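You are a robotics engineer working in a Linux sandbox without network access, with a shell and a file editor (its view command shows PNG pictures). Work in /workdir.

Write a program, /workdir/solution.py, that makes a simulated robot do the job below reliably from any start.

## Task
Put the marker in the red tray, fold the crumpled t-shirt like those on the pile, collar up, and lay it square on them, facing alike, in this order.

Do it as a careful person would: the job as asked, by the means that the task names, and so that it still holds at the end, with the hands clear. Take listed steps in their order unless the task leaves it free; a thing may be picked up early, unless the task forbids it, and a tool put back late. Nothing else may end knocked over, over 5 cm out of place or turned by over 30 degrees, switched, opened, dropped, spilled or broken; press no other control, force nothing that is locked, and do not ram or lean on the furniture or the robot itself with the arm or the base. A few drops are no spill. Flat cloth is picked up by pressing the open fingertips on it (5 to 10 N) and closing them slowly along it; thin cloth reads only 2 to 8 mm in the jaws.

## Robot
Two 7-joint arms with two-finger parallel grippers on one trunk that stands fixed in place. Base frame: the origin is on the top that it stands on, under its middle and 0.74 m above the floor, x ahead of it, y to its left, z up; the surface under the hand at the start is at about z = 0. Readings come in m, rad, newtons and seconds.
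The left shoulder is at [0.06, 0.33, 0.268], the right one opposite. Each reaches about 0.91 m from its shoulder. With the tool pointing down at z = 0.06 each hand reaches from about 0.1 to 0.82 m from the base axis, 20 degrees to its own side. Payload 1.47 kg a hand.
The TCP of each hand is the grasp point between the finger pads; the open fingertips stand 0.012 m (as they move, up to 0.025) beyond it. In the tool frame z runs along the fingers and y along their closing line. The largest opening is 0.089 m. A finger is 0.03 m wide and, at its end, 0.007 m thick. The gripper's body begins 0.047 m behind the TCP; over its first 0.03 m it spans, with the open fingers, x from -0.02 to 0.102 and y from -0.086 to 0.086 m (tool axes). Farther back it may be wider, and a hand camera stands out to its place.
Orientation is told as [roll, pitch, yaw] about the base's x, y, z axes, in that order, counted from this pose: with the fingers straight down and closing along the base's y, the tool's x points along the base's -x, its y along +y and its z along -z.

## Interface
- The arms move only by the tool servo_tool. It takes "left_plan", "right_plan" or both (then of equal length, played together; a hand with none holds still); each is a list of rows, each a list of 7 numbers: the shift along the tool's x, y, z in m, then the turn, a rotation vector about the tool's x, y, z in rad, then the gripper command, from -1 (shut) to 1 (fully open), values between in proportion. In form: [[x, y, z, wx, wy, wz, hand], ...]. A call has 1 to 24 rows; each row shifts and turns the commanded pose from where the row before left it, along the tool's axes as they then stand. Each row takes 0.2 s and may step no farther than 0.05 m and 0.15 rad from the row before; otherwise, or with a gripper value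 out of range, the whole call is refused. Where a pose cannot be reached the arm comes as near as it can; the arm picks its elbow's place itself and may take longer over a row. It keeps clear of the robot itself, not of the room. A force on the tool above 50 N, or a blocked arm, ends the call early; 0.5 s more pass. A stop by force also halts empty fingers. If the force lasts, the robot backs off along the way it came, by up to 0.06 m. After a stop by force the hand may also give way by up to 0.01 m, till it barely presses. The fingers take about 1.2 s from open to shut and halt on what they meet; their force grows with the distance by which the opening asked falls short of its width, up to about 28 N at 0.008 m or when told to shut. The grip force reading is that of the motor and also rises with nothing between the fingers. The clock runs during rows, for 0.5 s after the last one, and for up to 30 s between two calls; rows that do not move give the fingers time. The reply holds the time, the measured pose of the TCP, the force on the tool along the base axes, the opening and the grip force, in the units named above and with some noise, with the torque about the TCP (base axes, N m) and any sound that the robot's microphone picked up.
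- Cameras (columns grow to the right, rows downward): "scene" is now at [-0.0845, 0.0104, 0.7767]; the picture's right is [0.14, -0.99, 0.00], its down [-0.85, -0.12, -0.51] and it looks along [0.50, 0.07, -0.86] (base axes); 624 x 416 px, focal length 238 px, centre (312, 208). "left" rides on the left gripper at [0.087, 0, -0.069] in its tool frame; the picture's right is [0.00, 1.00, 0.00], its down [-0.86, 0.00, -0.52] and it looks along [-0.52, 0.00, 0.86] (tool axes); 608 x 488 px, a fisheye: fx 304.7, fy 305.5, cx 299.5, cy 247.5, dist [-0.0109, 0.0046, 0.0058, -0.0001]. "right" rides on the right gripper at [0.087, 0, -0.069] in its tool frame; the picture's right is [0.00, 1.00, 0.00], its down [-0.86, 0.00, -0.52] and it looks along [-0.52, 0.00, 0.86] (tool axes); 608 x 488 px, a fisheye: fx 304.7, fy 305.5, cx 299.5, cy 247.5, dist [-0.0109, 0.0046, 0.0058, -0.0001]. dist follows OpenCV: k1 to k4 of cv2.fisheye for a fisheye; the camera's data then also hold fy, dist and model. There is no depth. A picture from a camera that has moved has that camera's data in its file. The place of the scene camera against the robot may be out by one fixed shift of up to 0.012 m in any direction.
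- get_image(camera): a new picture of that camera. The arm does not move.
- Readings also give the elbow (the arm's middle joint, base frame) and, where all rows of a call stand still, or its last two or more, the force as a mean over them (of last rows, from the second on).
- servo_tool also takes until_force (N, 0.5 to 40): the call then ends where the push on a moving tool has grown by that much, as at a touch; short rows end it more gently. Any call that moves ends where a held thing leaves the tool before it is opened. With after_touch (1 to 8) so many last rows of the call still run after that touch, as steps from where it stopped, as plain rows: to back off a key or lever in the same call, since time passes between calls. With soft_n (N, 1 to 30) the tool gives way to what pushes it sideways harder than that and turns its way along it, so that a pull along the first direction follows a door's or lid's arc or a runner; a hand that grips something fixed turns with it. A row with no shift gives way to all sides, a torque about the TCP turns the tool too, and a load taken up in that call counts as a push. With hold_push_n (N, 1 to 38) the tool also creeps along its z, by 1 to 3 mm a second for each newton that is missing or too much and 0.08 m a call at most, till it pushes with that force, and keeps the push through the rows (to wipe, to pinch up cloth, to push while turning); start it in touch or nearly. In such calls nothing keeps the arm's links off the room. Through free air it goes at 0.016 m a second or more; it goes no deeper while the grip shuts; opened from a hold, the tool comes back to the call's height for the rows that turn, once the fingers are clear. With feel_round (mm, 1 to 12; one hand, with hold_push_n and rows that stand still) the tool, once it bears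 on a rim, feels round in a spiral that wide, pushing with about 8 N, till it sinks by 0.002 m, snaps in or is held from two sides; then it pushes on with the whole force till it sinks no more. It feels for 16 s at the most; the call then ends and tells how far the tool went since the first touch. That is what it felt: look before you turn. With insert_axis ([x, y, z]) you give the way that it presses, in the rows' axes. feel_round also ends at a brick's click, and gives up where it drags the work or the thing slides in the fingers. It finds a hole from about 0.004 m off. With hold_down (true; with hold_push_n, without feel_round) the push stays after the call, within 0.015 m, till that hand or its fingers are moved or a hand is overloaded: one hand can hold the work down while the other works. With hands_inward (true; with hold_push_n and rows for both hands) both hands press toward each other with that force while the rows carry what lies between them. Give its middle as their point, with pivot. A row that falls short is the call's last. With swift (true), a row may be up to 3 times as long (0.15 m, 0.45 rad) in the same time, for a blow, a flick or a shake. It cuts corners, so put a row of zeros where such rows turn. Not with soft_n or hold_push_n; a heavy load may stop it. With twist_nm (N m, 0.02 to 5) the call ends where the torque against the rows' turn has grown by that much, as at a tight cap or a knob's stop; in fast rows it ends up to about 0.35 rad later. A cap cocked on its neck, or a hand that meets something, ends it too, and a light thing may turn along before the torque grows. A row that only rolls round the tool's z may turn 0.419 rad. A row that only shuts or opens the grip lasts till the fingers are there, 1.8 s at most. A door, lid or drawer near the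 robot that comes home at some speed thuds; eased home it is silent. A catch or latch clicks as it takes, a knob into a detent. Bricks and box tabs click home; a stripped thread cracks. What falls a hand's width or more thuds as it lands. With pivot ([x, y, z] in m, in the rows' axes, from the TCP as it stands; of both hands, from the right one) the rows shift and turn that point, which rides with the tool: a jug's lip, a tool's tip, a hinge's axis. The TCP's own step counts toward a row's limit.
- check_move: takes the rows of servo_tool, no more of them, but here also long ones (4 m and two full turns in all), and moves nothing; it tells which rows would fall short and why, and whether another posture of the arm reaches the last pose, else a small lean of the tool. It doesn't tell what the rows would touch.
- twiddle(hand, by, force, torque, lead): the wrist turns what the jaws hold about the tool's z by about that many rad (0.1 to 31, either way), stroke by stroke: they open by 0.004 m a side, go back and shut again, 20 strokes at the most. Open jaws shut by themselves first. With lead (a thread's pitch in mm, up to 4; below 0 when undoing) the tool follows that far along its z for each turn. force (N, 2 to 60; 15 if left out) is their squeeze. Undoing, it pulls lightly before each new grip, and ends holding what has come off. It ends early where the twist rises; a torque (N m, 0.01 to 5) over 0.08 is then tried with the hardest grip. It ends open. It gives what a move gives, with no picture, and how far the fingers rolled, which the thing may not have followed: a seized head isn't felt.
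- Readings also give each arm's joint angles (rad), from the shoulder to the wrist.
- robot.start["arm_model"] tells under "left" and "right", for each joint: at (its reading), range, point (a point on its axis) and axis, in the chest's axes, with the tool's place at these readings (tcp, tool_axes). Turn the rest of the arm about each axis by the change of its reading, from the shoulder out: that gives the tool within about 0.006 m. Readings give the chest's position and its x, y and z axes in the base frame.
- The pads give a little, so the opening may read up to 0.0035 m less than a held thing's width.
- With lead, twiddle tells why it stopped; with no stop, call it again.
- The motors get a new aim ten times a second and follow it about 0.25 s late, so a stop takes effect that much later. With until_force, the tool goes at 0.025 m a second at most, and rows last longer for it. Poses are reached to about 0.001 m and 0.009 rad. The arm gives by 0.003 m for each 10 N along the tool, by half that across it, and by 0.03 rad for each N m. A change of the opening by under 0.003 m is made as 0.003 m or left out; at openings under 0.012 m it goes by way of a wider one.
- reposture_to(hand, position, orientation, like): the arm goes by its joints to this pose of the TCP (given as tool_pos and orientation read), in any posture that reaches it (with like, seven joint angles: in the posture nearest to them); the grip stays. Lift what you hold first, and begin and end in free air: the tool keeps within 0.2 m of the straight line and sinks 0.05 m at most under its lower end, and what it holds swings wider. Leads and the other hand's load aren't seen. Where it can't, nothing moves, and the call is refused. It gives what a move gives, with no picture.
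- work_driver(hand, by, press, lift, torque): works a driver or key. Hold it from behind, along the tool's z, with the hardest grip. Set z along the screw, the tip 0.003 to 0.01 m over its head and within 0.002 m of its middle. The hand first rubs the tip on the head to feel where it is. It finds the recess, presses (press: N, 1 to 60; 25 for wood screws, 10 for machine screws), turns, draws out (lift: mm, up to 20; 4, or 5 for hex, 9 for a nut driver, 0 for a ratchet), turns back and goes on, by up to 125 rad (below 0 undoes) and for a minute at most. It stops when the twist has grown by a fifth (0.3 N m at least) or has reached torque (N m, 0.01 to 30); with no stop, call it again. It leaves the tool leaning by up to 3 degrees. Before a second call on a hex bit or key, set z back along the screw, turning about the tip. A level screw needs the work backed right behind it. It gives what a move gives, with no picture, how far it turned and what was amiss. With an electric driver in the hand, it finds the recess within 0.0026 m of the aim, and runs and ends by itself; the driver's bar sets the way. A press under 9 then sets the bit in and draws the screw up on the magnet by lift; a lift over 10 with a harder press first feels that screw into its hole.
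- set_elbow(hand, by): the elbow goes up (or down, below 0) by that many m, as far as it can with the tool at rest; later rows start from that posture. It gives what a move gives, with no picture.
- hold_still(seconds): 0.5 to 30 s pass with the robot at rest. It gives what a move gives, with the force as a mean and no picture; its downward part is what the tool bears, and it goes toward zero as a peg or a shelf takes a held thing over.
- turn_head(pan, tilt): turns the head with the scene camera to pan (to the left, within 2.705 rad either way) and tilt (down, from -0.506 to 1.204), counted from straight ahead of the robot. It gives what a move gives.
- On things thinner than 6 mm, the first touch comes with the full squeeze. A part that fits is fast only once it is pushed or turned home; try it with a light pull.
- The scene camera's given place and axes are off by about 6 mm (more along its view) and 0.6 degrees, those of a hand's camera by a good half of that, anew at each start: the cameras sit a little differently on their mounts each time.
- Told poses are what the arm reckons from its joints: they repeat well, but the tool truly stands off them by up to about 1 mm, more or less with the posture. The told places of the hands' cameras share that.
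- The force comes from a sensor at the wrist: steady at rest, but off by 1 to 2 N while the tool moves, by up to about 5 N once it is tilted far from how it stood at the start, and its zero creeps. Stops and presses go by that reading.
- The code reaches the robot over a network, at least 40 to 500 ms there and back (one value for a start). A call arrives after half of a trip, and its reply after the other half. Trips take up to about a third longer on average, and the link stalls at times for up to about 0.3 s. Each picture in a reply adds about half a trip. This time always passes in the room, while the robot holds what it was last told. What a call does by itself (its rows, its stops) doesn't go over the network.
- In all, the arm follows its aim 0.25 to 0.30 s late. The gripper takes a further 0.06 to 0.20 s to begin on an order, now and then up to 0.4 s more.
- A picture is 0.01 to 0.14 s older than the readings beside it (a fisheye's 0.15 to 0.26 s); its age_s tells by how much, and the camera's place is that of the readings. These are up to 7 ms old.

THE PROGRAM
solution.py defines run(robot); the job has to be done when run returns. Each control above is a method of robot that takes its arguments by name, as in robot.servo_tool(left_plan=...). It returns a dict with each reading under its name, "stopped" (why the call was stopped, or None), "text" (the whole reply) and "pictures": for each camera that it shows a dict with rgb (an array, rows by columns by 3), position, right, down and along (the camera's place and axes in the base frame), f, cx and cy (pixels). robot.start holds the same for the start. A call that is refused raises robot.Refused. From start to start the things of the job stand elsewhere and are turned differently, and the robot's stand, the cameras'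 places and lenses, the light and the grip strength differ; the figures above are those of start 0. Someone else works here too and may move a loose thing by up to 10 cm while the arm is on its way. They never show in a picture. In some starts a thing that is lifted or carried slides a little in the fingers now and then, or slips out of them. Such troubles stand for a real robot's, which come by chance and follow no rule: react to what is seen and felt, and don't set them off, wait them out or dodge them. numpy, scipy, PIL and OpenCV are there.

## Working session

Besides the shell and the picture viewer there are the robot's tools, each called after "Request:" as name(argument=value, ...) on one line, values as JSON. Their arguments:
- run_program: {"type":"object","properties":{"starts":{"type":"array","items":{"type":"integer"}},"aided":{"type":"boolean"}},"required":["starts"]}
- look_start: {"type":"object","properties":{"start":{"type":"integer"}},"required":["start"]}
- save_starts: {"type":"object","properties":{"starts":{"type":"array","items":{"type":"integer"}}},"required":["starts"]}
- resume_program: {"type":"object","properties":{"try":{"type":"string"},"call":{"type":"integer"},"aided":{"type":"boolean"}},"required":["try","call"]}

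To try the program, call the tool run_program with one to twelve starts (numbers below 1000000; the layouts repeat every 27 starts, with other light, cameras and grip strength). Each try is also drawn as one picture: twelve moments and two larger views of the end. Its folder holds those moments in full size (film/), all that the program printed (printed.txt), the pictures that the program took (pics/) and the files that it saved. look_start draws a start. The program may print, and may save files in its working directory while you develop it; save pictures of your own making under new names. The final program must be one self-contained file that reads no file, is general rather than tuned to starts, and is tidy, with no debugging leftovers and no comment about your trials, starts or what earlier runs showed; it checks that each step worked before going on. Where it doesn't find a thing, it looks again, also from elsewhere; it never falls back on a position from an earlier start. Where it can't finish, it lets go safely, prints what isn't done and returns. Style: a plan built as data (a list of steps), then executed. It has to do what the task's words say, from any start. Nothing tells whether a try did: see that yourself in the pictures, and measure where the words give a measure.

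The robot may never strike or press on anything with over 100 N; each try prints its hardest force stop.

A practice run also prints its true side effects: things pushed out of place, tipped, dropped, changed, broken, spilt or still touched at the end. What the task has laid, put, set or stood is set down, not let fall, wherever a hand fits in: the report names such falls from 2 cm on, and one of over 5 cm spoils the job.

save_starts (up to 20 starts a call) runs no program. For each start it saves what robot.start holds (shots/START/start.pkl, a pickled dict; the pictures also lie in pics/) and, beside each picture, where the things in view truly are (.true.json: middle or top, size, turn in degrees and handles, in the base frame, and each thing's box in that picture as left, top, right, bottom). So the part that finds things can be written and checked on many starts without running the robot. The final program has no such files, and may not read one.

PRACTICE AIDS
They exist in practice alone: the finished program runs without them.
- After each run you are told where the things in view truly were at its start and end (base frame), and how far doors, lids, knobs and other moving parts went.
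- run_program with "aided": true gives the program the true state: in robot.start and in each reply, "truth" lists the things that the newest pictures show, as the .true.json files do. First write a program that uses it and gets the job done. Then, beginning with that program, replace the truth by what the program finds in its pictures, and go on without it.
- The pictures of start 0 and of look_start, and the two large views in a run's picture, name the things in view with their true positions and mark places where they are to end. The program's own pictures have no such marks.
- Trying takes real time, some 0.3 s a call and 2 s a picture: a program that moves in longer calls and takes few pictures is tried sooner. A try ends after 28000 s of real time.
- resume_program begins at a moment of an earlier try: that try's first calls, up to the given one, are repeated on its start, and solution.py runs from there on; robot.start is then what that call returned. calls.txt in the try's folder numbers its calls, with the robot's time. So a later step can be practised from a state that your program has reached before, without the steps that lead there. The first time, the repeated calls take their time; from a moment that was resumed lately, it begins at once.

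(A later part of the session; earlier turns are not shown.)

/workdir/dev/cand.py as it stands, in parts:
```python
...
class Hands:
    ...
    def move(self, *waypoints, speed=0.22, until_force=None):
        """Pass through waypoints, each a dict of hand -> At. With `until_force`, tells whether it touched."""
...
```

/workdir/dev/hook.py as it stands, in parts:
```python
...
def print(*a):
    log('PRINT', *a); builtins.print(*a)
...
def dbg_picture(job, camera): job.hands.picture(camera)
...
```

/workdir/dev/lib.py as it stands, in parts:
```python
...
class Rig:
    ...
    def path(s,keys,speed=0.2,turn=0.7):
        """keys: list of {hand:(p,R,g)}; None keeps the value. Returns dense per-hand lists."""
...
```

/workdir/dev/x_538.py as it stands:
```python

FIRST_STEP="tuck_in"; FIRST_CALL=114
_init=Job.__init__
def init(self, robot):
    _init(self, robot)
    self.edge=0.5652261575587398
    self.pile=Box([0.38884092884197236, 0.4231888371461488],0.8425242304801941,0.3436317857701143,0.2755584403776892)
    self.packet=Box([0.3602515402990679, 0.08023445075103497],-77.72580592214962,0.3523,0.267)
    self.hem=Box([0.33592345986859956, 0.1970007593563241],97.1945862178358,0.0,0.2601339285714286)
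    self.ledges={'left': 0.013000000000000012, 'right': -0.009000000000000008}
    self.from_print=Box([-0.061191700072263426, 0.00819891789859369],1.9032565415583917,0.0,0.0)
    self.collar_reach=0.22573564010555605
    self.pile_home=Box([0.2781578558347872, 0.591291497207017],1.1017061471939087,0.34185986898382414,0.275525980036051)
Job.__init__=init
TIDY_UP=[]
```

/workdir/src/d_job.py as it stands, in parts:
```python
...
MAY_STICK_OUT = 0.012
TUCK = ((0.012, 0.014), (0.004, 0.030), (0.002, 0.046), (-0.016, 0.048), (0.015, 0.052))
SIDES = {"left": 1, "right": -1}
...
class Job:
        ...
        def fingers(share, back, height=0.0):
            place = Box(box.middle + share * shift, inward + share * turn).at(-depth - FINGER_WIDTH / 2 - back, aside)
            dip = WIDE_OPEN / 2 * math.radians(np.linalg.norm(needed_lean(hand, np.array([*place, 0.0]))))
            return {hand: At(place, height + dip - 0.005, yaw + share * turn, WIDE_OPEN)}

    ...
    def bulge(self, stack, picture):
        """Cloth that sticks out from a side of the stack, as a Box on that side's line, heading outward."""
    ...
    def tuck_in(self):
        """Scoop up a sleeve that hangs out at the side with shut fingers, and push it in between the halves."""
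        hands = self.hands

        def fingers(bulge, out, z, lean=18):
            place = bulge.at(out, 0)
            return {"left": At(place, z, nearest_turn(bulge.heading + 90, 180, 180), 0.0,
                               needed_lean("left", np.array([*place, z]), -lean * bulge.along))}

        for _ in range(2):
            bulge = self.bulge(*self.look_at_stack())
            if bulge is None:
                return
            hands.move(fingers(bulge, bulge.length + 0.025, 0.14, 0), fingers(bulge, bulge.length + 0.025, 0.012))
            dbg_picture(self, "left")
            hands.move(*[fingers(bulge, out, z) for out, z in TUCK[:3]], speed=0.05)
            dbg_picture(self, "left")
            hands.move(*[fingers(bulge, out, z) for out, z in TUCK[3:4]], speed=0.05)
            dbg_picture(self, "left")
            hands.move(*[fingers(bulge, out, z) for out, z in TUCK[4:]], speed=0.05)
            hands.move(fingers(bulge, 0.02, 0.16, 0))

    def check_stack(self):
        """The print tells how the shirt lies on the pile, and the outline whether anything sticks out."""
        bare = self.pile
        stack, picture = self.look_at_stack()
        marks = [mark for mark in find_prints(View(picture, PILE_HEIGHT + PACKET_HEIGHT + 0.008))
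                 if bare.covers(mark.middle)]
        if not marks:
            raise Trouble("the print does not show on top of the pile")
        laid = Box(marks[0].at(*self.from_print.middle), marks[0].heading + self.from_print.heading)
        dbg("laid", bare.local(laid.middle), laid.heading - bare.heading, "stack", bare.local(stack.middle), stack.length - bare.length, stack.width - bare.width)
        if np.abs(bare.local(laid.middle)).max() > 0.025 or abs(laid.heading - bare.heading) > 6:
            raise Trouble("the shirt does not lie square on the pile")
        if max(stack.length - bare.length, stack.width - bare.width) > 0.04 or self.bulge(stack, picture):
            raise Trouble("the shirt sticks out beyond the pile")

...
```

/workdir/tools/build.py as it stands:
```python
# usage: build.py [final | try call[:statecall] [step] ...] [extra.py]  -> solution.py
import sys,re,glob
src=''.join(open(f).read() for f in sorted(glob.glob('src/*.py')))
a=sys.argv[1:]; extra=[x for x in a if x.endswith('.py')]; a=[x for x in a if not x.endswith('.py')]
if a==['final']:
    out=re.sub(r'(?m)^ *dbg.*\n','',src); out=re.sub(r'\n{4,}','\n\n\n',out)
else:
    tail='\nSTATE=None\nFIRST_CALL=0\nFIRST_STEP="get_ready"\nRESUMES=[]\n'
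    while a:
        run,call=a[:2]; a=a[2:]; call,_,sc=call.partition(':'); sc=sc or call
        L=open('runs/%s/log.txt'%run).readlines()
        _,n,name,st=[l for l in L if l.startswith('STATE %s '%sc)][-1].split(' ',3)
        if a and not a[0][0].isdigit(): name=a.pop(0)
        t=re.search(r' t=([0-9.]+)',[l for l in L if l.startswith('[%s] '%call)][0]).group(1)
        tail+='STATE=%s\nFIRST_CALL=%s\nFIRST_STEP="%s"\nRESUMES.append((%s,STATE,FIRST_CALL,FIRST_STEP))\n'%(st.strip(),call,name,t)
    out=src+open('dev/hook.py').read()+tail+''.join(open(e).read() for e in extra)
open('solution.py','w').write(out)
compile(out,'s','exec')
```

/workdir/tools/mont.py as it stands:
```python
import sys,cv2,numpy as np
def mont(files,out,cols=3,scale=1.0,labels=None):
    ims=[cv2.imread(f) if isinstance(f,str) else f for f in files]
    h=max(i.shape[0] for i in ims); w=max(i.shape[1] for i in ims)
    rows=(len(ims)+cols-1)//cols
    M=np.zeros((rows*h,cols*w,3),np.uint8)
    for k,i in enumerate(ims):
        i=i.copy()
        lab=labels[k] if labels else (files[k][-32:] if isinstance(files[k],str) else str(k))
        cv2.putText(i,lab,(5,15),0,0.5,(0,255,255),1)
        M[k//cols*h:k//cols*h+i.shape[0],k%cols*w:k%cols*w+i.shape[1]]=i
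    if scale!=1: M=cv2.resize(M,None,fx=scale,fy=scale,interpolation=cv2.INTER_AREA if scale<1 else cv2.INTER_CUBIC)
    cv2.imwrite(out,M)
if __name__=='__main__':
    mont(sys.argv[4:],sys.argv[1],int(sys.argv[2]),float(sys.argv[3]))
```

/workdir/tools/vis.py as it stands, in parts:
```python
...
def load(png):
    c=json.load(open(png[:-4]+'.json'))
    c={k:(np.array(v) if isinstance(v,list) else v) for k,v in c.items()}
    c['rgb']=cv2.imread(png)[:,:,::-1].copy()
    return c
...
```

View /workdir/runs/063_start538/film.png

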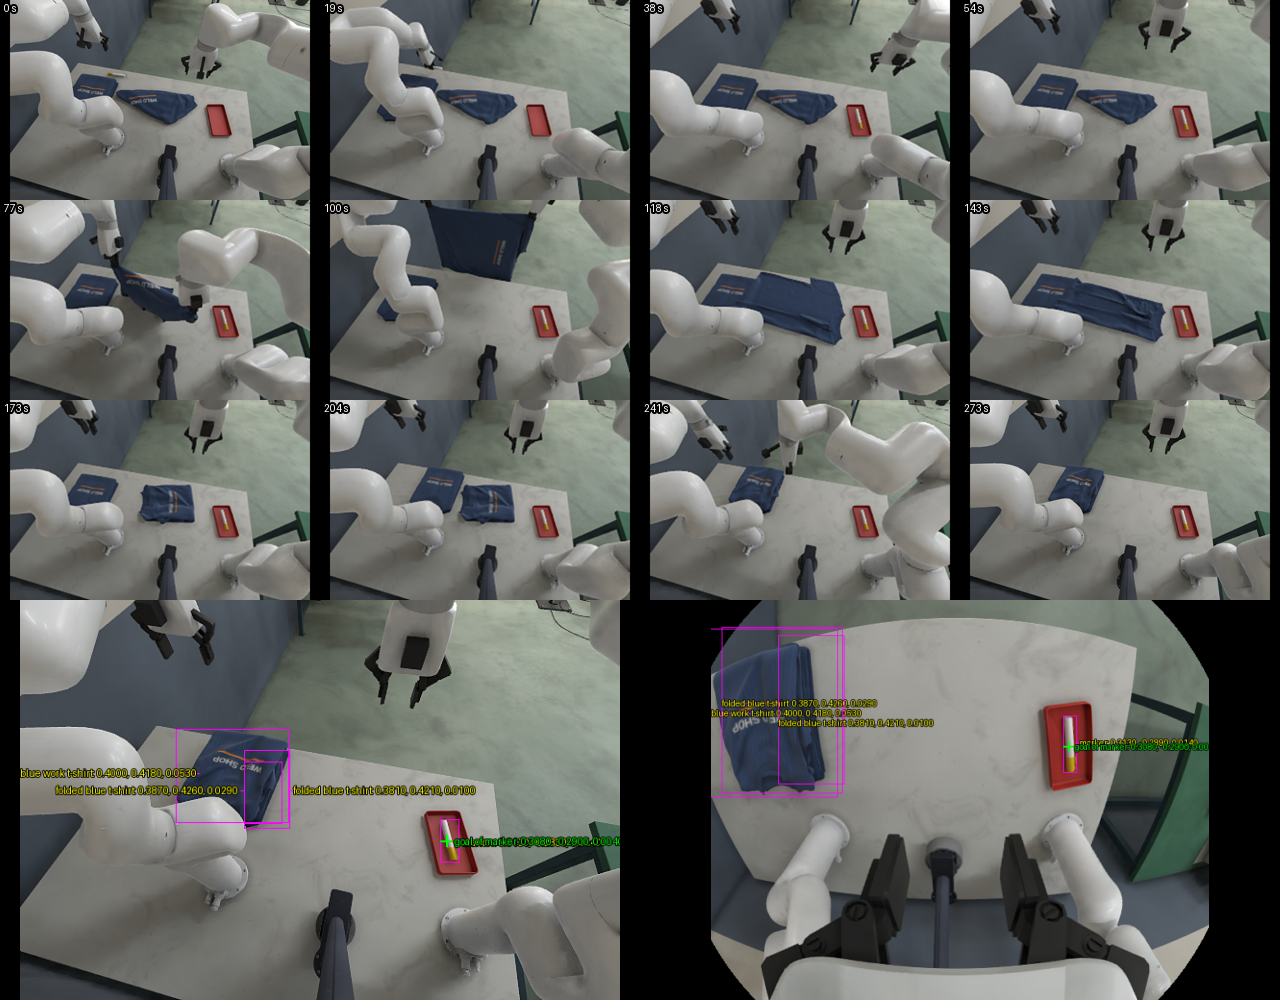

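```bash
cd /workdir && cp dev/final_v6.py solution.py && grep -n "beyond -1" runs/063_start538/log.txt | cut -c1-200; ls runs/063_start538/pics | grep png | tail -12; python3 - <<'E'
import sys,glob
sys.path.insert(0,'tools')
from vis import *
fs=sorted(glob.glob('runs/063_start538/pics/*.png'))[-11:]
ims=[load(f)['rgb'][:,:,::-1].copy() for f in fs]
mont(ims,'v/m1.png',4,0.75,labels=[f[-14:] for f in fs])
E
sed -n 1,60p runs/063_start538/log.txt | grep -A1 servo_tool | cut -c1-150 | head -40
```

```text
7:PRINT beyond -1 [0, 0, -3, -3, -3, -3, -5, -5, -6, -6, -4, 3, 6, 11, 15, 15, 15, 17, 15, 15, 12, 12, 10, 8, 6, 4, 1, -1, -1, -1, -1, 0, 0, 0, 0, 0, 0, -1, -1, -1, 1, 1, 1, 0, 0, 0, 0, 0, 0, -1, -1, 
26:PRINT beyond -1 [0, 0, 0, -1, -3, -3, -3, -3, -4, -6, -4, 0, 4, 9, 13, 15, 15, 14, 14, 16, 16, 16, 13, 13, 9, 7, 3, 0, 0, 0, 0, -1, -1, -1, -1, -1, -2, -2, 0, 0, 0, -1, 1, 1, 1, 1, 0, 0, 0, -2, -1,
47:PRINT beyond -1 [0, 0, 0, -2, -3, -3, -3, -5, -5, -6, -5, 0, 7, 12, 15, 17, 17, 17, 17, 16, 16, 16, 14, 12, 7, 5, 3, 1, -1, -2, -2, 0, 0, 0, -1, -1, -1, -1, -1, 0, 0, 0, 0, 2, 1, 1, 1, 1, -1, -2, -
147_left.png
149_left.png
151_left.png
153_left.png
158_left.png
160_left.png
162_left.png
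164_left.png
169_left.png
[115] servo_tool rows=1 t=245.6 real=1 
      l [0.407, 0.4231, 0.4454] [-0.0, 4.0, -180.0] F [0.1, -0.9, 0.3] w 0.0888 q [-0.46, -0.39, 0.14, 1.81, 0.07, 1.65, -0.32] E 0.0069
--
[117] servo_tool rows=11 t=249.1 real=6 
      l [0.3439, 0.2323, 0.0351] [-18.0, -0.0, -180.0] F [-0.1, -0.5, -0.1] w 0.0 q [-0.61, -0.05, 1.1, 2.72, -0.4, 0.64, 0.82] E 0.0939
--
[119] servo_tool rows=7 t=251.2 real=20 
      l [0.3435, 0.2732, 0.0694] [-18.0, 0.0, -180.0] F [-0.1, -0.8, 0.1] w 0.0 q [-0.48, -0.33, 0.92, 2.79, -0.06, 0.68, 0.44] E 0.022
--
[121] servo_tool rows=2 t=252.3 real=31 
      l [0.3443, 0.2904, 0.0713] [-18.0, 0.0, -180.0] F [0.0, -1.4, 0.0] w 0.0 q [-0.49, -0.35, 0.87, 2.81, -0.06, 0.67, 0.39] E 0.018
--
[123] servo_tool rows=4 t=253.9 real=45 
      l [0.3435, 0.2593, 0.075] [-19.0, 0.0, -180.0] F [-0.3, -0.6, 0.2] w 0.0 q [-0.46, -0.33, 0.92, 2.77, -0.05, 0.71, 0.46] E 0.0198
[124] servo_tool rows=3 t=255.0 real=54 
      l [0.3471, 0.2612, 0.1834] [-3.0, -9.0, -180.0] F [-0.3, -0.6, 0.1] w 0.0 q [-0.31, -0.47, 0.51, 2.54, 0.22, 1.2, 0.04] E -0.0201
[125] servo_tool rows=8 t=258.0 real=57 
      l [0.4071, 0.4229, 0.4445] [-0.0, 4.0, 180.0] F [0.1, -0.7, 0.2] w 0.0888 q [-0.46, -0.39, 0.13, 1.81, 0.07, 1.65, -0.33] E 0.0061
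--
[127] servo_tool rows=11 t=262.3 real=63 
      l [0.3525, 0.2342, 0.0346] [-18.0, 0.0, 180.0] F [0.1, -0.7, 0.1] w 0.0 q [-0.75, -0.04, 1.21, 2.71, -0.44, 0.63, 0.83] E 0.0999
--
[129] servo_tool rows=7 t=264.4 real=76 
      l [0.3517, 0.2737, 0.069] [-18.0, 0.0, -180.0] F [-0.2, -0.7, -0.3] w 0.0 q [-0.55, -0.3, 0.96, 2.77, -0.08, 0.67, 0.44] E 0.0309
--
[131] servo_tool rows=2 t=265.5 real=86 
      l [0.352, 0.2913, 0.0709] [-18.0, 0.0, -180.0] F [0.0, -1.5, 0.1] w 0.0 q [-0.55, -0.33, 0.91, 2.79, -0.08, 0.66, 0.39] E 0.0268
--
[133] servo_tool rows=4 t=267.0 real=99 
      l [0.3522, 0.2604, 0.075] [-18.0, -0.0, -180.0] F [0.2, -0.6, 0.1] w 0.0 q [-0.52, -0.3, 0.96, 2.74, -0.07, 0.71, 0.46] E 0.03
[134] servo_tool rows=3 t=268.2 real=107 
      l [0.3554, 0.2623, 0.1834] [-2.0, -8.0, -180.0] F [0.0, -0.5, -0.2] w 0.0 q [-0.37, -0.48, 0.55, 2.54, 0.25, 1.17, 0.0] E -0.0198
--
[135] servo_tool rows=8 t=271.2 real=113 
      l [0.4071, 0.4225, 0.444] [-0.0, 4.0, 180.0] F [-0.1, -0.7, -0.2] w 0.0888 q [-0.51, -0.39, 0.17, 1.81, 0.09, 1.65, -0.34] E 0.0091
--
[137] servo_tool rows=1 t=272.4 real=116 
      l [0.4071, 0.4226, 0.444] [-0.0, 4.0, 180.0] F [0.0, -0.4, 0.0] w 0.0888 q [-0.51, -0.39, 0.17, 1.81, 0.09, 1.65, -0.34] E 0.0091
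--
[138] servo_tool rows=2 t=273.4 real=117 
```

View /workdir/v/m1.png

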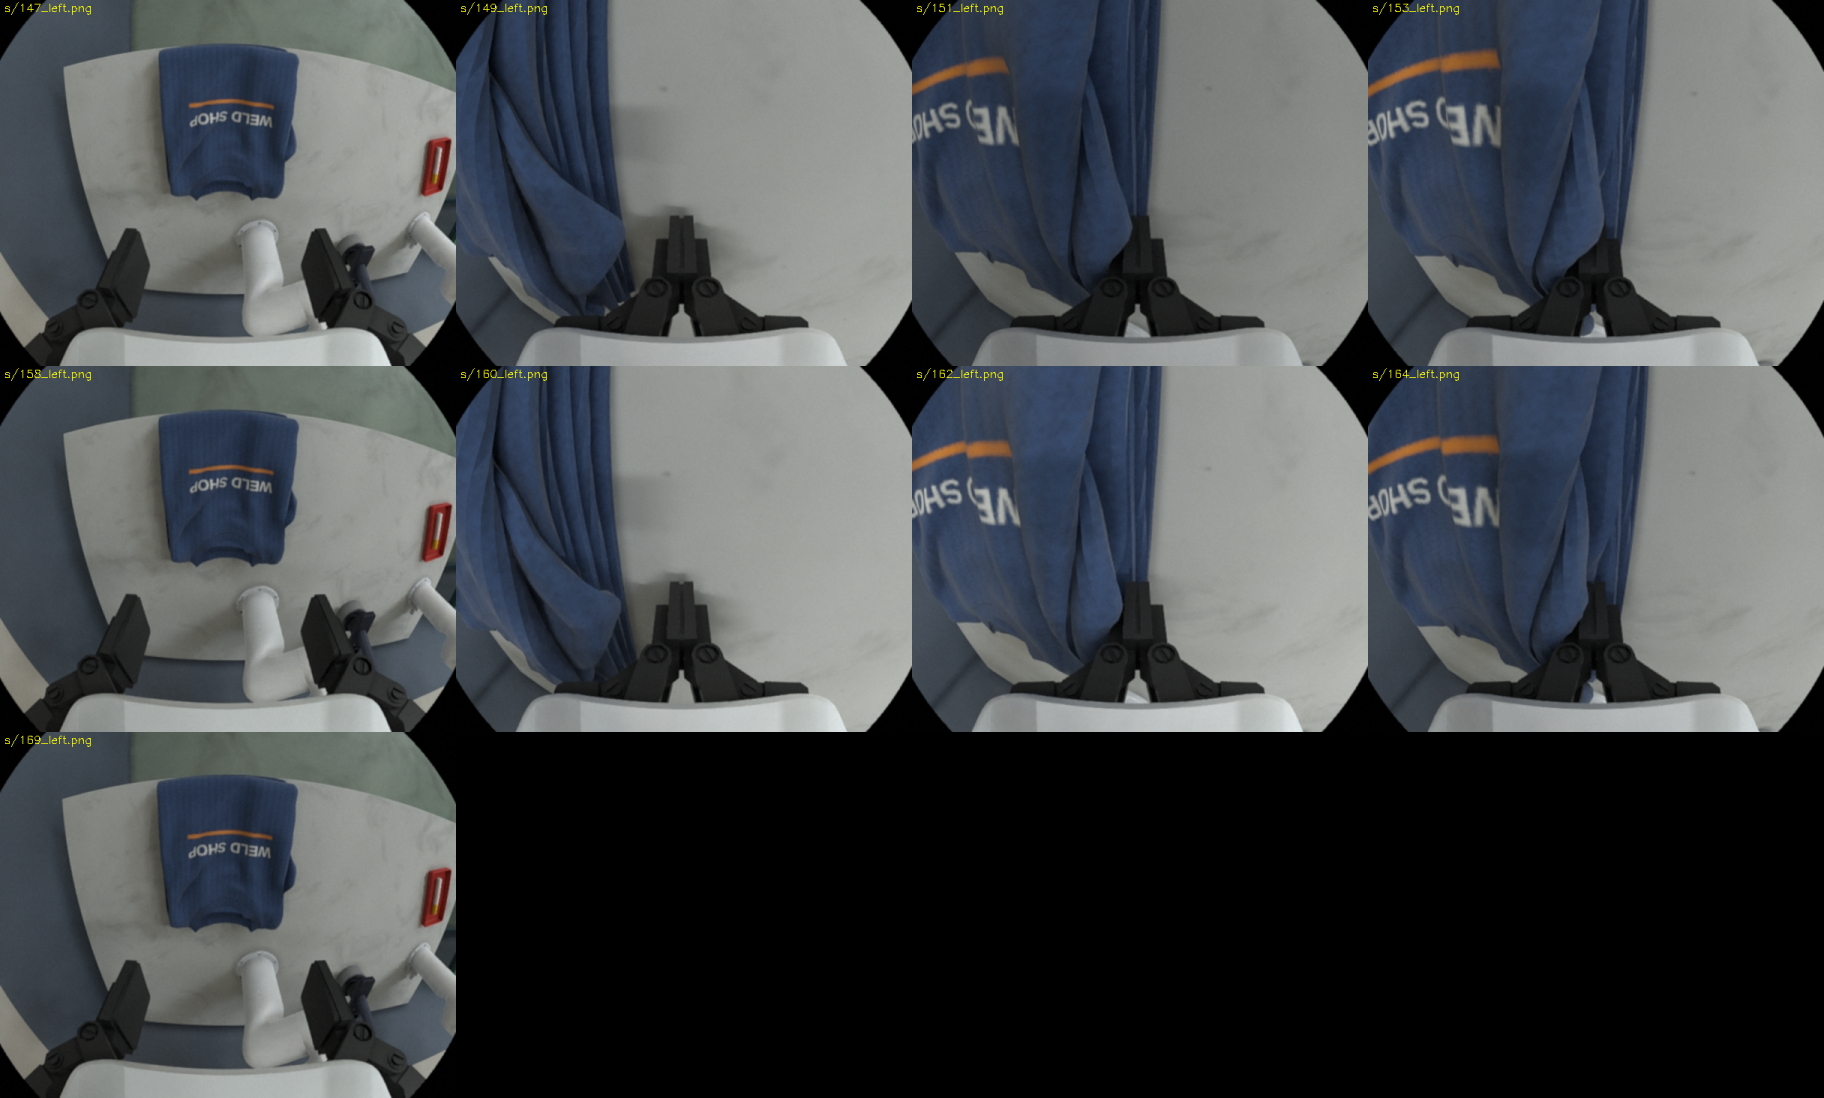

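```bash
cd /workdir && grep -n "def needed_lean" -A 22 src/c_move.py && grep -n "^def nearest_turn" -A 6 src/*.py && grep -n "    def move" -A 32 src/c_move.py && python3 - <<'E'
import pickle,glob
f=sorted(glob.glob('shots/*/start.pkl'))[0]
m=pickle.load(open(f,'rb'))['arm_model']['left']
j=m['joints'] if isinstance(m,dict) and 'joints' in m else m
try: print([x['range'] for x in j])
except Exception as e: print(m)
E
grep -n "def look_at_pile" -A 22 src/d_job.py; grep -n "def stand_clear" -A 14 src/d_job.py
```

```text
25:def needed_lean(hand, tip, wish=(0.0, 0.0)):
26-    """The lean nearest to `wish` that keeps the wrist within reach and the elbow off the wall behind the robot."""
27-    offset = tip - SHOULDERS[hand]
28-    distance = np.hypot(*offset[:2])
29-    outward = offset[:2] / distance
30-    sideways = wish - (wish @ outward) * outward
31-    for lean in sorted(range(-70, 81), key=lambda lean: abs(lean - wish @ outward)):
32-        sin, cos = math.sin(math.radians(lean)), math.cos(math.radians(lean))
33-        out, up = distance - 0.272 * sin - 0.076 * cos, offset[2] + 0.272 * cos - 0.076 * sin
34-        wrist = math.hypot(out, up)
35-        if 0.17 <= wrist <= 0.615:
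36-            spread = math.acos((UPPER_ARM ** 2 + wrist ** 2 - FOREARM ** 2) / (2 * UPPER_ARM * wrist))
37-            if math.atan2(out, up) - spread > -ELBOW_BACK:
38-                return sideways + lean * outward
39-    return sideways + 65 * outward
40-
41-
42-def tool_pose(state):
43-    """TCP and axes for a hand's state: fingertip x, y, z, yaw, lean x, lean y, opening."""
44-    axes = (Rotation.from_rotvec(np.radians([state[5], -state[4], 0.0]))
45-            * Rotation.from_euler("z", state[3], degrees=True)).as_matrix() @ FINGERS_DOWN
46-    return state[:3] - FINGERTIP * axes[:, 2], axes
47-
src/a_head.py:26:def nearest_turn(angle, to, period=360.0):
src/a_head.py-27-    """The angle, give or take whole periods, that is nearest to `to`."""
src/a_head.py-28-    return to + (angle - to + period / 2) % period - period / 2
src/a_head.py-29-
src/a_head.py-30-
121:    def move(self, *waypoints, speed=0.22, until_force=None):
122-        """Pass through waypoints, each a dict of hand -> At. With `until_force`, tells whether it touched."""
123-        hands = [hand for hand in HANDS if any(hand in waypoint for waypoint in waypoints)]
124-        path = [{hand: self.state[hand] for hand in hands}]
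125-        for waypoint in waypoints:
126-            goal = {hand: self.aimed(hand, path[-1][hand], waypoint.get(hand, At())) for hand in hands}
127-            path += self.steps(path[-1], goal, speed)
128-        path = path[1:]
129-        guard = {"until_force": until_force} if until_force else {}
130-        blocks = 0
131-        for _ in range(12):
132-            path = self.steps(self.state, path[0], speed) + path[1:]
133-            count = math.ceil(len(path) / math.ceil(len(path) / MOST_ROWS))
134-            part, path = path[:count], path[count:]
135-            plans = {hand + "_plan": self.rows(hand, part) for hand in hands}
136-            self.state.update(part[-1])
137-            stopped = self.note(self.robot.servo_tool(**plans, **guard))
138-            if stopped and "near the other arm" in stopped and blocks < 2:
139-                # An arm that swings its elbow out of the other's way may lag; it goes on from where it is.
140-                misses = [sum(np.linalg.norm(state[hand][:3] - self.tip(hand)) for hand in hands) for state in part]
141-                path, blocks = part[np.argmin(misses):] + path, blocks + 1
142-            elif stopped and not until_force:
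143-                raise Trouble(f"a move was stopped: {stopped}")
144-            elif stopped or not path:
145-                return bool(stopped)
146-        raise Trouble("an arm cannot follow its path")
147-
148-    def reposture(self, hand, aim):
149-        """Go by the joints to the posture with the elbow straight up and the wrist free to turn either way."""
150-        state = self.aimed(hand, self.state[hand], aim)
151-        position, axes = tool_pose(state)
152-        angles = Rotation.from_matrix(axes @ FINGERS_DOWN).as_euler("xyz")
153-        bearing = heading_of(state[:3] - SHOULDERS[hand])
{'at': [-0.64874, -0.46426, 0.39427, 2.19266, 0.17593, 1.38474, 2.81626], 'range': [[-3.05433, 3.05433], [-2.02458, 2.05949], [-3.05433, 3.05433], [-0.05236, 3.15905], [-3.05433, 3.05433], [-1.65806, 3.10669], [-3.05433, 3.05433]], 'point': [[0.06, 0.33, 0.0], [0.06, 0.33, 0.0], [-0.0445, 0.2507, 0.262], [0.0022, 0.2609, 0.2837], [0.3388, 0.3601, 0.2954], [0.3388, 0.3601, 0.2954], [0.4108, 0.3844, 0.1984]], 'axis': [[0.0, 0.0, -1.0], [-0.6041, 0.7969, 0.0], [0.3568, 0.2705, -0.8942], [-0.2842, 0.9432, 0.172], [-0.9312, -0.3142, 0.1849], [-0.3197, 0.9475, 0.0], [-0.0001, 0.0, 1.0]], 'slides': [False, False, False, False, False, False, False], 'tcp': [0.4108, 0.3844, 0.0486], 'tool_axes': [[-1.0, -0.0001, -0.0001], [-0.0001, 1.0, 0.0], [0.0001, 0.0, -1.0]]}
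677:    def look_at_pile(self, height=PILE_HEIGHT):
678-        """Find the pile again from above, and give the picture."""
679-        hands = self.hands
680-
681-        def look():
682-            picture = hands.picture("left")
683-            pile = find_pile(picture, self.edge + 0.15, height, self.packet if height == PILE_HEIGHT else None)
684-            return (pile, picture) if pile else None
685-
686-        x, y = max(self.pile.middle[0], 0.30), min(self.pile.middle[1], 0.62)
687-        self.pile, picture = self.search("the pile", look, [
688-            {"left": At((x + dx, y + dy), z, 180, WIDE_OPEN, (4, 0))}
689-            for dx, dy, z in ((0.02, 0.0, 0.42), (-0.02, -0.04, 0.48), (0.06, 0.02, 0.48))])
690-        dbg("pile", self.pile.middle, self.pile.heading, self.pile.length, self.pile.width)
691-        return picture
692-
693-    def slide_pile(self, goal, height):
694-        """The left hand slides the pile to `goal`. A slanting way gets a leg straight ahead or back,
695-        which is made at its left end, clear of the arm's foot."""
696-        for _ in range(4):
697-            pile = self.pile
698-            x, y = goal.middle - pile.middle
699-            if math.hypot(x, y) < 0.025:
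150:    def stand_clear(self):
151-        """Set down on the table whatever the hands hold, open them and lift them away."""
152-        hands = self.hands
153-        holding = [hand for hand in HANDS if hands.holds(hand)]
154-        if holding:
155-            back = (max(max(hands.tip(hand)[0] for hand in holding) - self.edge + 0.12, 0.0), 0.0)
156-            hands.move({hand: At(hands.tip(hand)[:2] - back, min(hands.tip(hand)[2], 0.10)) for hand in HANDS},
157-                       speed=0.15)
158-            hands.move({hand: At(z=0.0) for hand in holding}, speed=0.1, until_force=3.0)
159-        hands.move({hand: At(grip=max(hands.opening(hand), PINCH)) for hand in HANDS})
160-        hands.move({hand: At(z=max(hands.tip(hand)[2], 0.12)) for hand in HANDS},
161-                   {hand: At(hands.tip(hand)[:2], max(hands.tip(hand)[2], 0.25)) for hand in HANDS})
162-
163-    def silhouette(self, height=0.004):
164-        return Silhouette([self.hands.picture(hand) for hand in HANDS], self.edge, self.pile, height)
```

```bash
cd /workdir && python3 - <<'E'
p='src/d_job.py'
s=open(p).read()
s=s.replace("TUCK = ((0.012, 0.014), (0.004, 0.030), (0.002, 0.046), (-0.016, 0.048), (0.015, 0.052))",
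"TUCK_IN = ((0.012, 0.014, 18), (0.004, 0.032, 32), (0.002, 0.048, 45), (-0.045, 0.051, 45))\nTUCK_OUT = ((0.020, 0.052, 45), (0.030, 0.160, 0))")
a=s.index("            hands.move(fingers(bulge, bulge.length + 0.025, 0.14, 0)")
b=s.index("    def check_stack")
s=s[:a]+'''            outside = bulge.length + 0.025
            hands.move(fingers(bulge, outside, 0.14, 0), fingers(bulge, outside, 0.012, 18))
            hands.move(*[fingers(bulge, *point) for point in TUCK_IN], speed=0.06)
            dbg_picture(self, "left")
            hands.move(*[fingers(bulge, *point) for point in TUCK_OUT], speed=0.1)

'''+s[b:]
s=s.replace("def fingers(bulge, out, z, lean=18):","def fingers(bulge, out, z, lean):")
open(p,'w').write(s)
E
sed -n 30,41p src/d_job.py; python3 tools/build.py dev/x_538.py
```

```text
SHOULDER_GRIP = (0.034, 0.031)
SHOULDER_SPAN, SHOULDER_STRETCH, SKIM_SPAN = 0.205, 0.028, 0.18
PACKET_HEIGHT = 0.018
BOTH_HALVES, HEM_TO_COLLAR = 0.65, 0.068
SKIMS = ((0.040, 0.218), (0.033, 0.203), (0.027, 0.195))
COLLAR_ROOM = 0.02
CREEP_TO_FOLD = 0.008
MAY_STICK_OUT = 0.012
TUCK_IN = ((0.012, 0.014, 18), (0.004, 0.032, 32), (0.002, 0.048, 45), (-0.045, 0.051, 45))
TUCK_OUT = ((0.020, 0.052, 45), (0.030, 0.160, 0))
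SIDES = {"left": 1, "right": -1}
SIDE_YAWS = {"left": 180, "right": 360}
```

Request:
resume_program(try="062_start538", call=114)

```text
start 538: the program ran to its end; ended at 270 s after 14 calls; force stops 0; side effects: shirt pile was pushed out of place; picture: runs/064_start538/film.png
truly, at the start (base frame, m): marker middle [0.51, 0.491, 0.01], turned 93.0 degrees; red tray top [0.307, -0.252, 0.004], turned 103.0 degrees; blue work t-shirt middle [0.352, 0.154, 0.02], its own corners (two of the hem, then the upper outer ends) [[0.428, -0.099, 0.01], [0.367, 0.095, 0.001], [0.333, 0.195, 0.02], [0.362, -0.111, 0.006]], the middle of its top edge [0.324, 0.108, 0.002], 25% lying open; folded blue t-shirt middle [0.277, 0.589, 0.029], turned 91.0 degrees; folded blue t-shirt middle [0.271, 0.583, 0.01], turned 89.0 degrees; red tray middle [0.307, -0.252, 0.013], turned 103.0 degrees
truly, at the end (base frame, m): marker middle [0.313, -0.289, 0.014], turned -167.0 degrees; red tray top [0.308, -0.29, 0.004], turned 103.0 degrees; blue work t-shirt middle [0.4, 0.424, 0.054], its own corners (two of the hem, then the upper outer ends) [[0.264, 0.367, 0.044], [0.277, 0.479, 0.047], [0.378, 0.534, 0.067], [0.346, 0.31, 0.068]], the middle of its top edge [0.231, 0.431, 0.041], 26% lying open; folded blue t-shirt middle [0.387, 0.429, 0.029], turned 90.0 degrees; folded blue t-shirt middle [0.381, 0.422, 0.01], turned 88.0 degrees
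Done: the marker is in the tray, and the shirt lies folded on the pile.
```

```bash
cd /workdir && cp dev/final_v6.py solution.py; R=$(ls -d runs/06*_start538 | tail -1); echo $R; grep -E "beyond|laid|Could|stopped" $R/log.txt | cut -c1-260; grep -A1 servo_tool $R/log.txt | grep " l " | cut -c1-130; python3 - $R <<'E'
import sys,glob
sys.path.insert(0,'tools')
from vis import *
fs=sorted(glob.glob(sys.argv[1]+'/pics/*.png'))[-6:]
ims=[load(f)['rgb'][:,:,::-1].copy() for f in fs]
mont(ims,'v/m1.png',3,1,labels=[f[-14:] for f in fs])
E
```

```text
runs/064_start538
PRINT beyond 1 [0, 0, 0, 0, 0, 0, 0, 0, 0, 0, 0, 0, 0, 0, -1, -1, -1, -1, -1, -1, -1, -1, 1, 1, 1, 1, 1, 1, 1, 1, 0, 0, 0, 0, 0, 2, 2, 2, 2, 0, 0, 0, 0, 0, 0, -1, -1, -1, -1, -1, -1, -1, 1, 1, 1, 1, 1]
PRINT beyond -1 [0, -2, -2, -2, -3, -3, -5, -5, -5, -5, -4, 3, 6, 11, 14, 15, 15, 15, 15, 15, 13, 10, 10, 8, 6, 4, 1, -1, -1, -1, -1, -1, 0, 0, 0, 0, 0, -1, -1, -1, -1, 1, 1, 0, 0, 0, 0, 0, -1, -1, -1, -1, -1, 1, 0, 0, 0]
PRINT beyond 1 [-2, 0, 0, 0, 0, 0, 0, 0, -2, -2, 0, 0, -2, 0, 0, 0, -1, -1, -1, -1, -1, -1, -1, 1, 1, 1, 1, 1, 1, 1, 1, 1, 1, 1, 1, 1, 1, 0, 0, 0, 0, 0, 0, 0, 0, 0, 0, 0, 0, 0, 0, 0, 0, 0, 0, 0, 0]
PRINT beyond -1 [1, 0, 0, 0, 0, 0, -1, -1, -1, -1, -2, -1, 4, 8, 11, 13, 15, 15, 16, 14, 14, 12, 9, 5, 3, 1, -1, -4, -4, -4, -2, -3, -3, -1, -1, -2, -2, -2, 0, -1, -1, 1, 1, 0, 0, 0, 0, 0, -1, -1, 1, 1, 0, 2, 2, 2, 1]
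PRINT laid [-0.0101  0.0041] -0.08254558569302617 stack [-0.0008  0.0013] -0.0033208268059858326 -0.0011293781274082093
PRINT beyond 1 [0, 0, 0, -1, 1, -1, 0, 0, 0, 0, 0, -1, -1, -1, -1, -1, -1, -1, 1, 2, 1, 1, 1, 1, 3, 3, 3, 3, 2, 2, 2, 2, 3, 3, 3, 3, 2, 2, 2, 2, 2, 0, 0, -1, -1, 0, 0, 0, 0, 0, 0, -1, -1, -1, -1, -1, -1]
PRINT beyond -1 [0, 0, 2, 2, 1, 1, 0, 0, 0, -3, -3, -3, -1, 4, 7, 7, 6, 5, 4, 3, 3, 3, 0, -1, -2, -3, -4, -7, -7, -6, -5, -5, -4, -5, -5, -3, -3, -3, -1, -2, -2, 0, 0, 0, 2, 1, 0, 0, 0, 0, 0, 2, 1, 3, 3, 3, 1]
      l [0.4064, 0.4228, 0.4451] [-0.0, 4.0, -180.0] F [0.0, -0.6, 0.0] w 0.0888 q [-0.46, -0.39, 0.14, 1.81, 0.07, 1.65, -0.32] E
      l [0.3335, 0.2344, 0.0347] [-18.0, -0.0, -180.0] F [-0.4, -0.7, 0.0] w 0.0 q [-0.65, -0.13, 1.17, 2.76, -0.27, 0.61, 0.74] E
      l [0.3343, 0.3096, 0.0679] [-45.0, -0.0, -180.0] F [0.1, -1.9, 1.2] w 0.0 q [-1.06, -0.23, 1.63, 2.67, -0.53, 0.96, 0.94] E 
      l [0.3379, 0.2502, 0.1841] [-3.0, -10.0, -180.0] F [0.3, -0.6, 0.2] w 0.0 q [-1.61, 0.94, 2.1, 2.49, -0.68, 1.49, 0.95] E 0.
      l [0.4068, 0.4224, 0.4446] [0.0, 4.0, -180.0] F [0.0, -0.6, 0.2] w 0.0888 q [-1.74, 0.94, 2.37, 1.74, -0.73, 2.0, 0.49] E 0.
      l [0.3462, 0.2384, 0.0346] [-18.0, 0.0, -180.0] F [-0.2, -0.7, -0.1] w 0.0 q [-1.17, 0.57, 1.58, 2.65, -1.07, 1.04, 1.29] E 
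      l [0.3469, 0.3142, 0.0683] [-45.0, 0.0, 180.0] F [0.6, -1.8, 1.1] w 0.0 q [-0.9, 0.32, 1.42, 2.59, -0.99, 1.32, 1.27] E 0.16
      l [0.3504, 0.2557, 0.1838] [-2.0, -9.0, -180.0] F [0.4, -0.7, 0.5] w 0.0 q [-1.61, 0.96, 2.08, 2.48, -0.72, 1.48, 0.94] E 0.
      l [0.4071, 0.4225, 0.445] [-0.0, 4.0, -180.0] F [0.0, -1.0, 0.4] w 0.0888 q [-1.74, 0.94, 2.37, 1.74, -0.73, 2.0, 0.49] E 0.
```

View /workdir/v/m1.png

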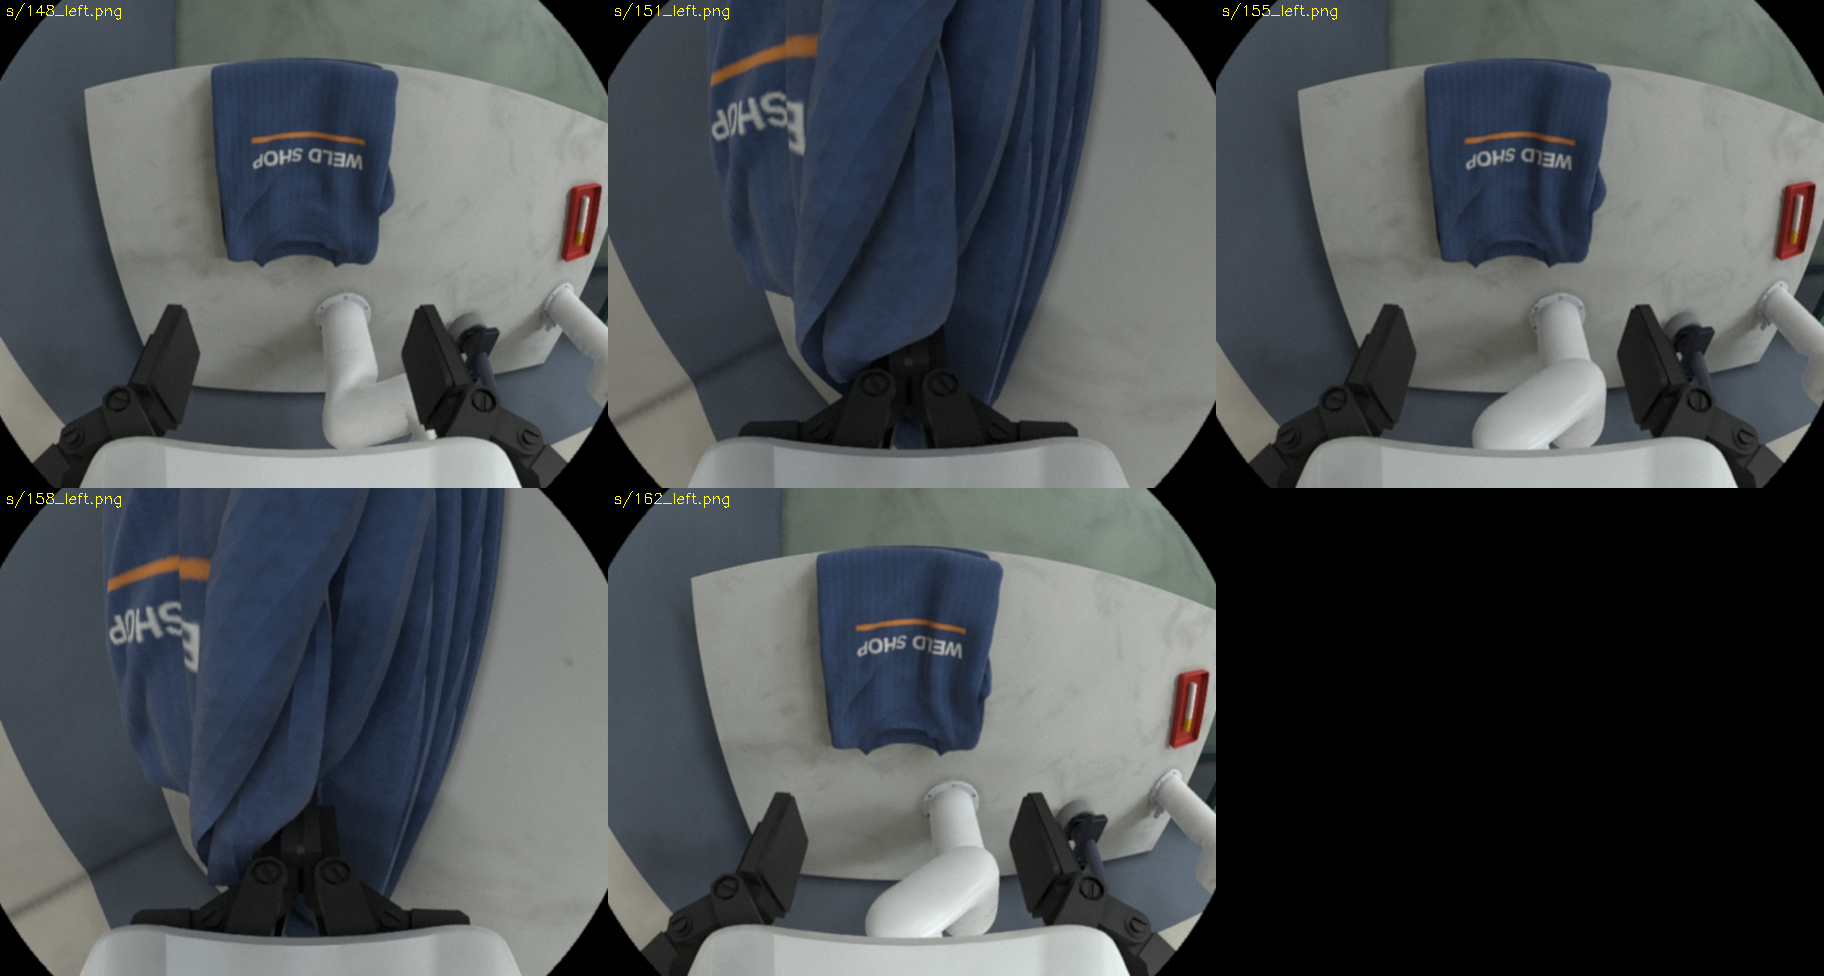

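```bash
cd /workdir && grep -n "reposture" -B3 -A3 src/d_job.py; sed -n 148,166p src/c_move.py; grep -n "def slide_pile" -A 24 src/d_job.py; sed -n '/^def run/,$p' src/d_job.py
```

```text
108-            dip = WIDE_OPEN / 2 * math.radians(np.linalg.norm(needed_lean(hand, np.array([*place, 0.0]))))
109-            return {hand: At(place, height + dip - 0.005, yaw + share * turn, WIDE_OPEN)}
110-
111:        hands.reposture(hand, At(box.middle, 0.26, yaw))
112-        hands.move(fingers(0, gap, 0.14), fingers(0, gap, 0.045))
113-        if hands.move(fingers(0, gap), speed=0.1, until_force=6.0):
114-            raise Trouble("the fingers landed on something beside it")
--
167-    # ---- getting ready
168-
169-    def get_ready(self):
170:        self.hands.reposture("right", RIGHT_ASIDE)
171:        self.hands.reposture("left", SURVEYS[0]["left"])
172-
173-    def survey(self):
174-        def table_and_pile():
    def reposture(self, hand, aim):
        """Go by the joints to the posture with the elbow straight up and the wrist free to turn either way."""
        state = self.aimed(hand, self.state[hand], aim)
        position, axes = tool_pose(state)
        angles = Rotation.from_matrix(axes @ FINGERS_DOWN).as_euler("xyz")
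        bearing = heading_of(state[:3] - SHOULDERS[hand])
        swing, twist = JOINT_SENSES[hand] * np.radians([bearing, bearing + 180 - state[3]])
        reply = self.robot.reposture_to(hand=hand, position=position.tolist(), orientation=angles.tolist(),
                                        like=[float(swing), -0.4, 0.0, 1.9, 0.0, 1.5, float(twist)])
        self.state[hand] = state
        self.note(reply)

    def straighten_elbows(self):
        """Elbows drift sideways as the arms work, and then toward the wall; set them straight again."""
        for hand in HANDS:
            if abs(self.reading[hand + "_joint angles"][2]) > 0.3:
                self.reposture(hand, At())

    def raise_elbow(self, hand):
694:    def slide_pile(self, goal, height):
695-        """The left hand slides the pile to `goal`. A slanting way gets a leg straight ahead or back,
696-        which is made at its left end, clear of the arm's foot."""
697-        for _ in range(4):
698-            pile = self.pile
699-            x, y = goal.middle - pile.middle
700-            if math.hypot(x, y) < 0.025:
701-                return
702-            slant = math.copysign(0.5 * abs(y), x)
703-            if abs(x) > abs(slant) + 0.02 and abs(y) > 0.5 * abs(x):
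704-                x, y = (x - slant, 0.0) if y < 0 else (slant, y)
705-            padded = Box(pile.at(-COLLAR_ROOM / 2, 0), pile.heading, pile.length + COLLAR_ROOM, pile.width)
706-            self.push("left", padded, Box(padded.middle + (x, y), goal.heading), 0.02)
707-            self.pile = pile.moved((x, y))
708-            self.look_at_pile(height)
709-        raise Trouble("the pile does not slide as it should")
710-
711-    def fetch_pile(self):
712-        """Draw the pile up beside the folded shirt, where both hands reach over it; it goes back afterwards."""
713-        self.look_at_pile()
714-        self.pile_home = self.pile_home or self.pile
715-        beside = max(self.packet.y_range()[1] + self.pile.width / 2 + 0.012, 0.36)
716-        self.slide_pile(Box((np.interp(self.edge, (0.47, 0.62), (0.385, 0.40)), beside), 0.0), PILE_HEIGHT)
717-
718-    def look_at_stack(self):
def run(robot):
    job = Job(robot)
    undone = carry_out(PLAN, job)
    for step in TIDY_UP:
        undone += carry_out([step], job)
    if undone:
        print("Not done: " + "; ".join(step.aim for step in undone) + ".")
    else:
        print("Done: the marker is in the tray, and the shirt lies folded on the pile.")
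```

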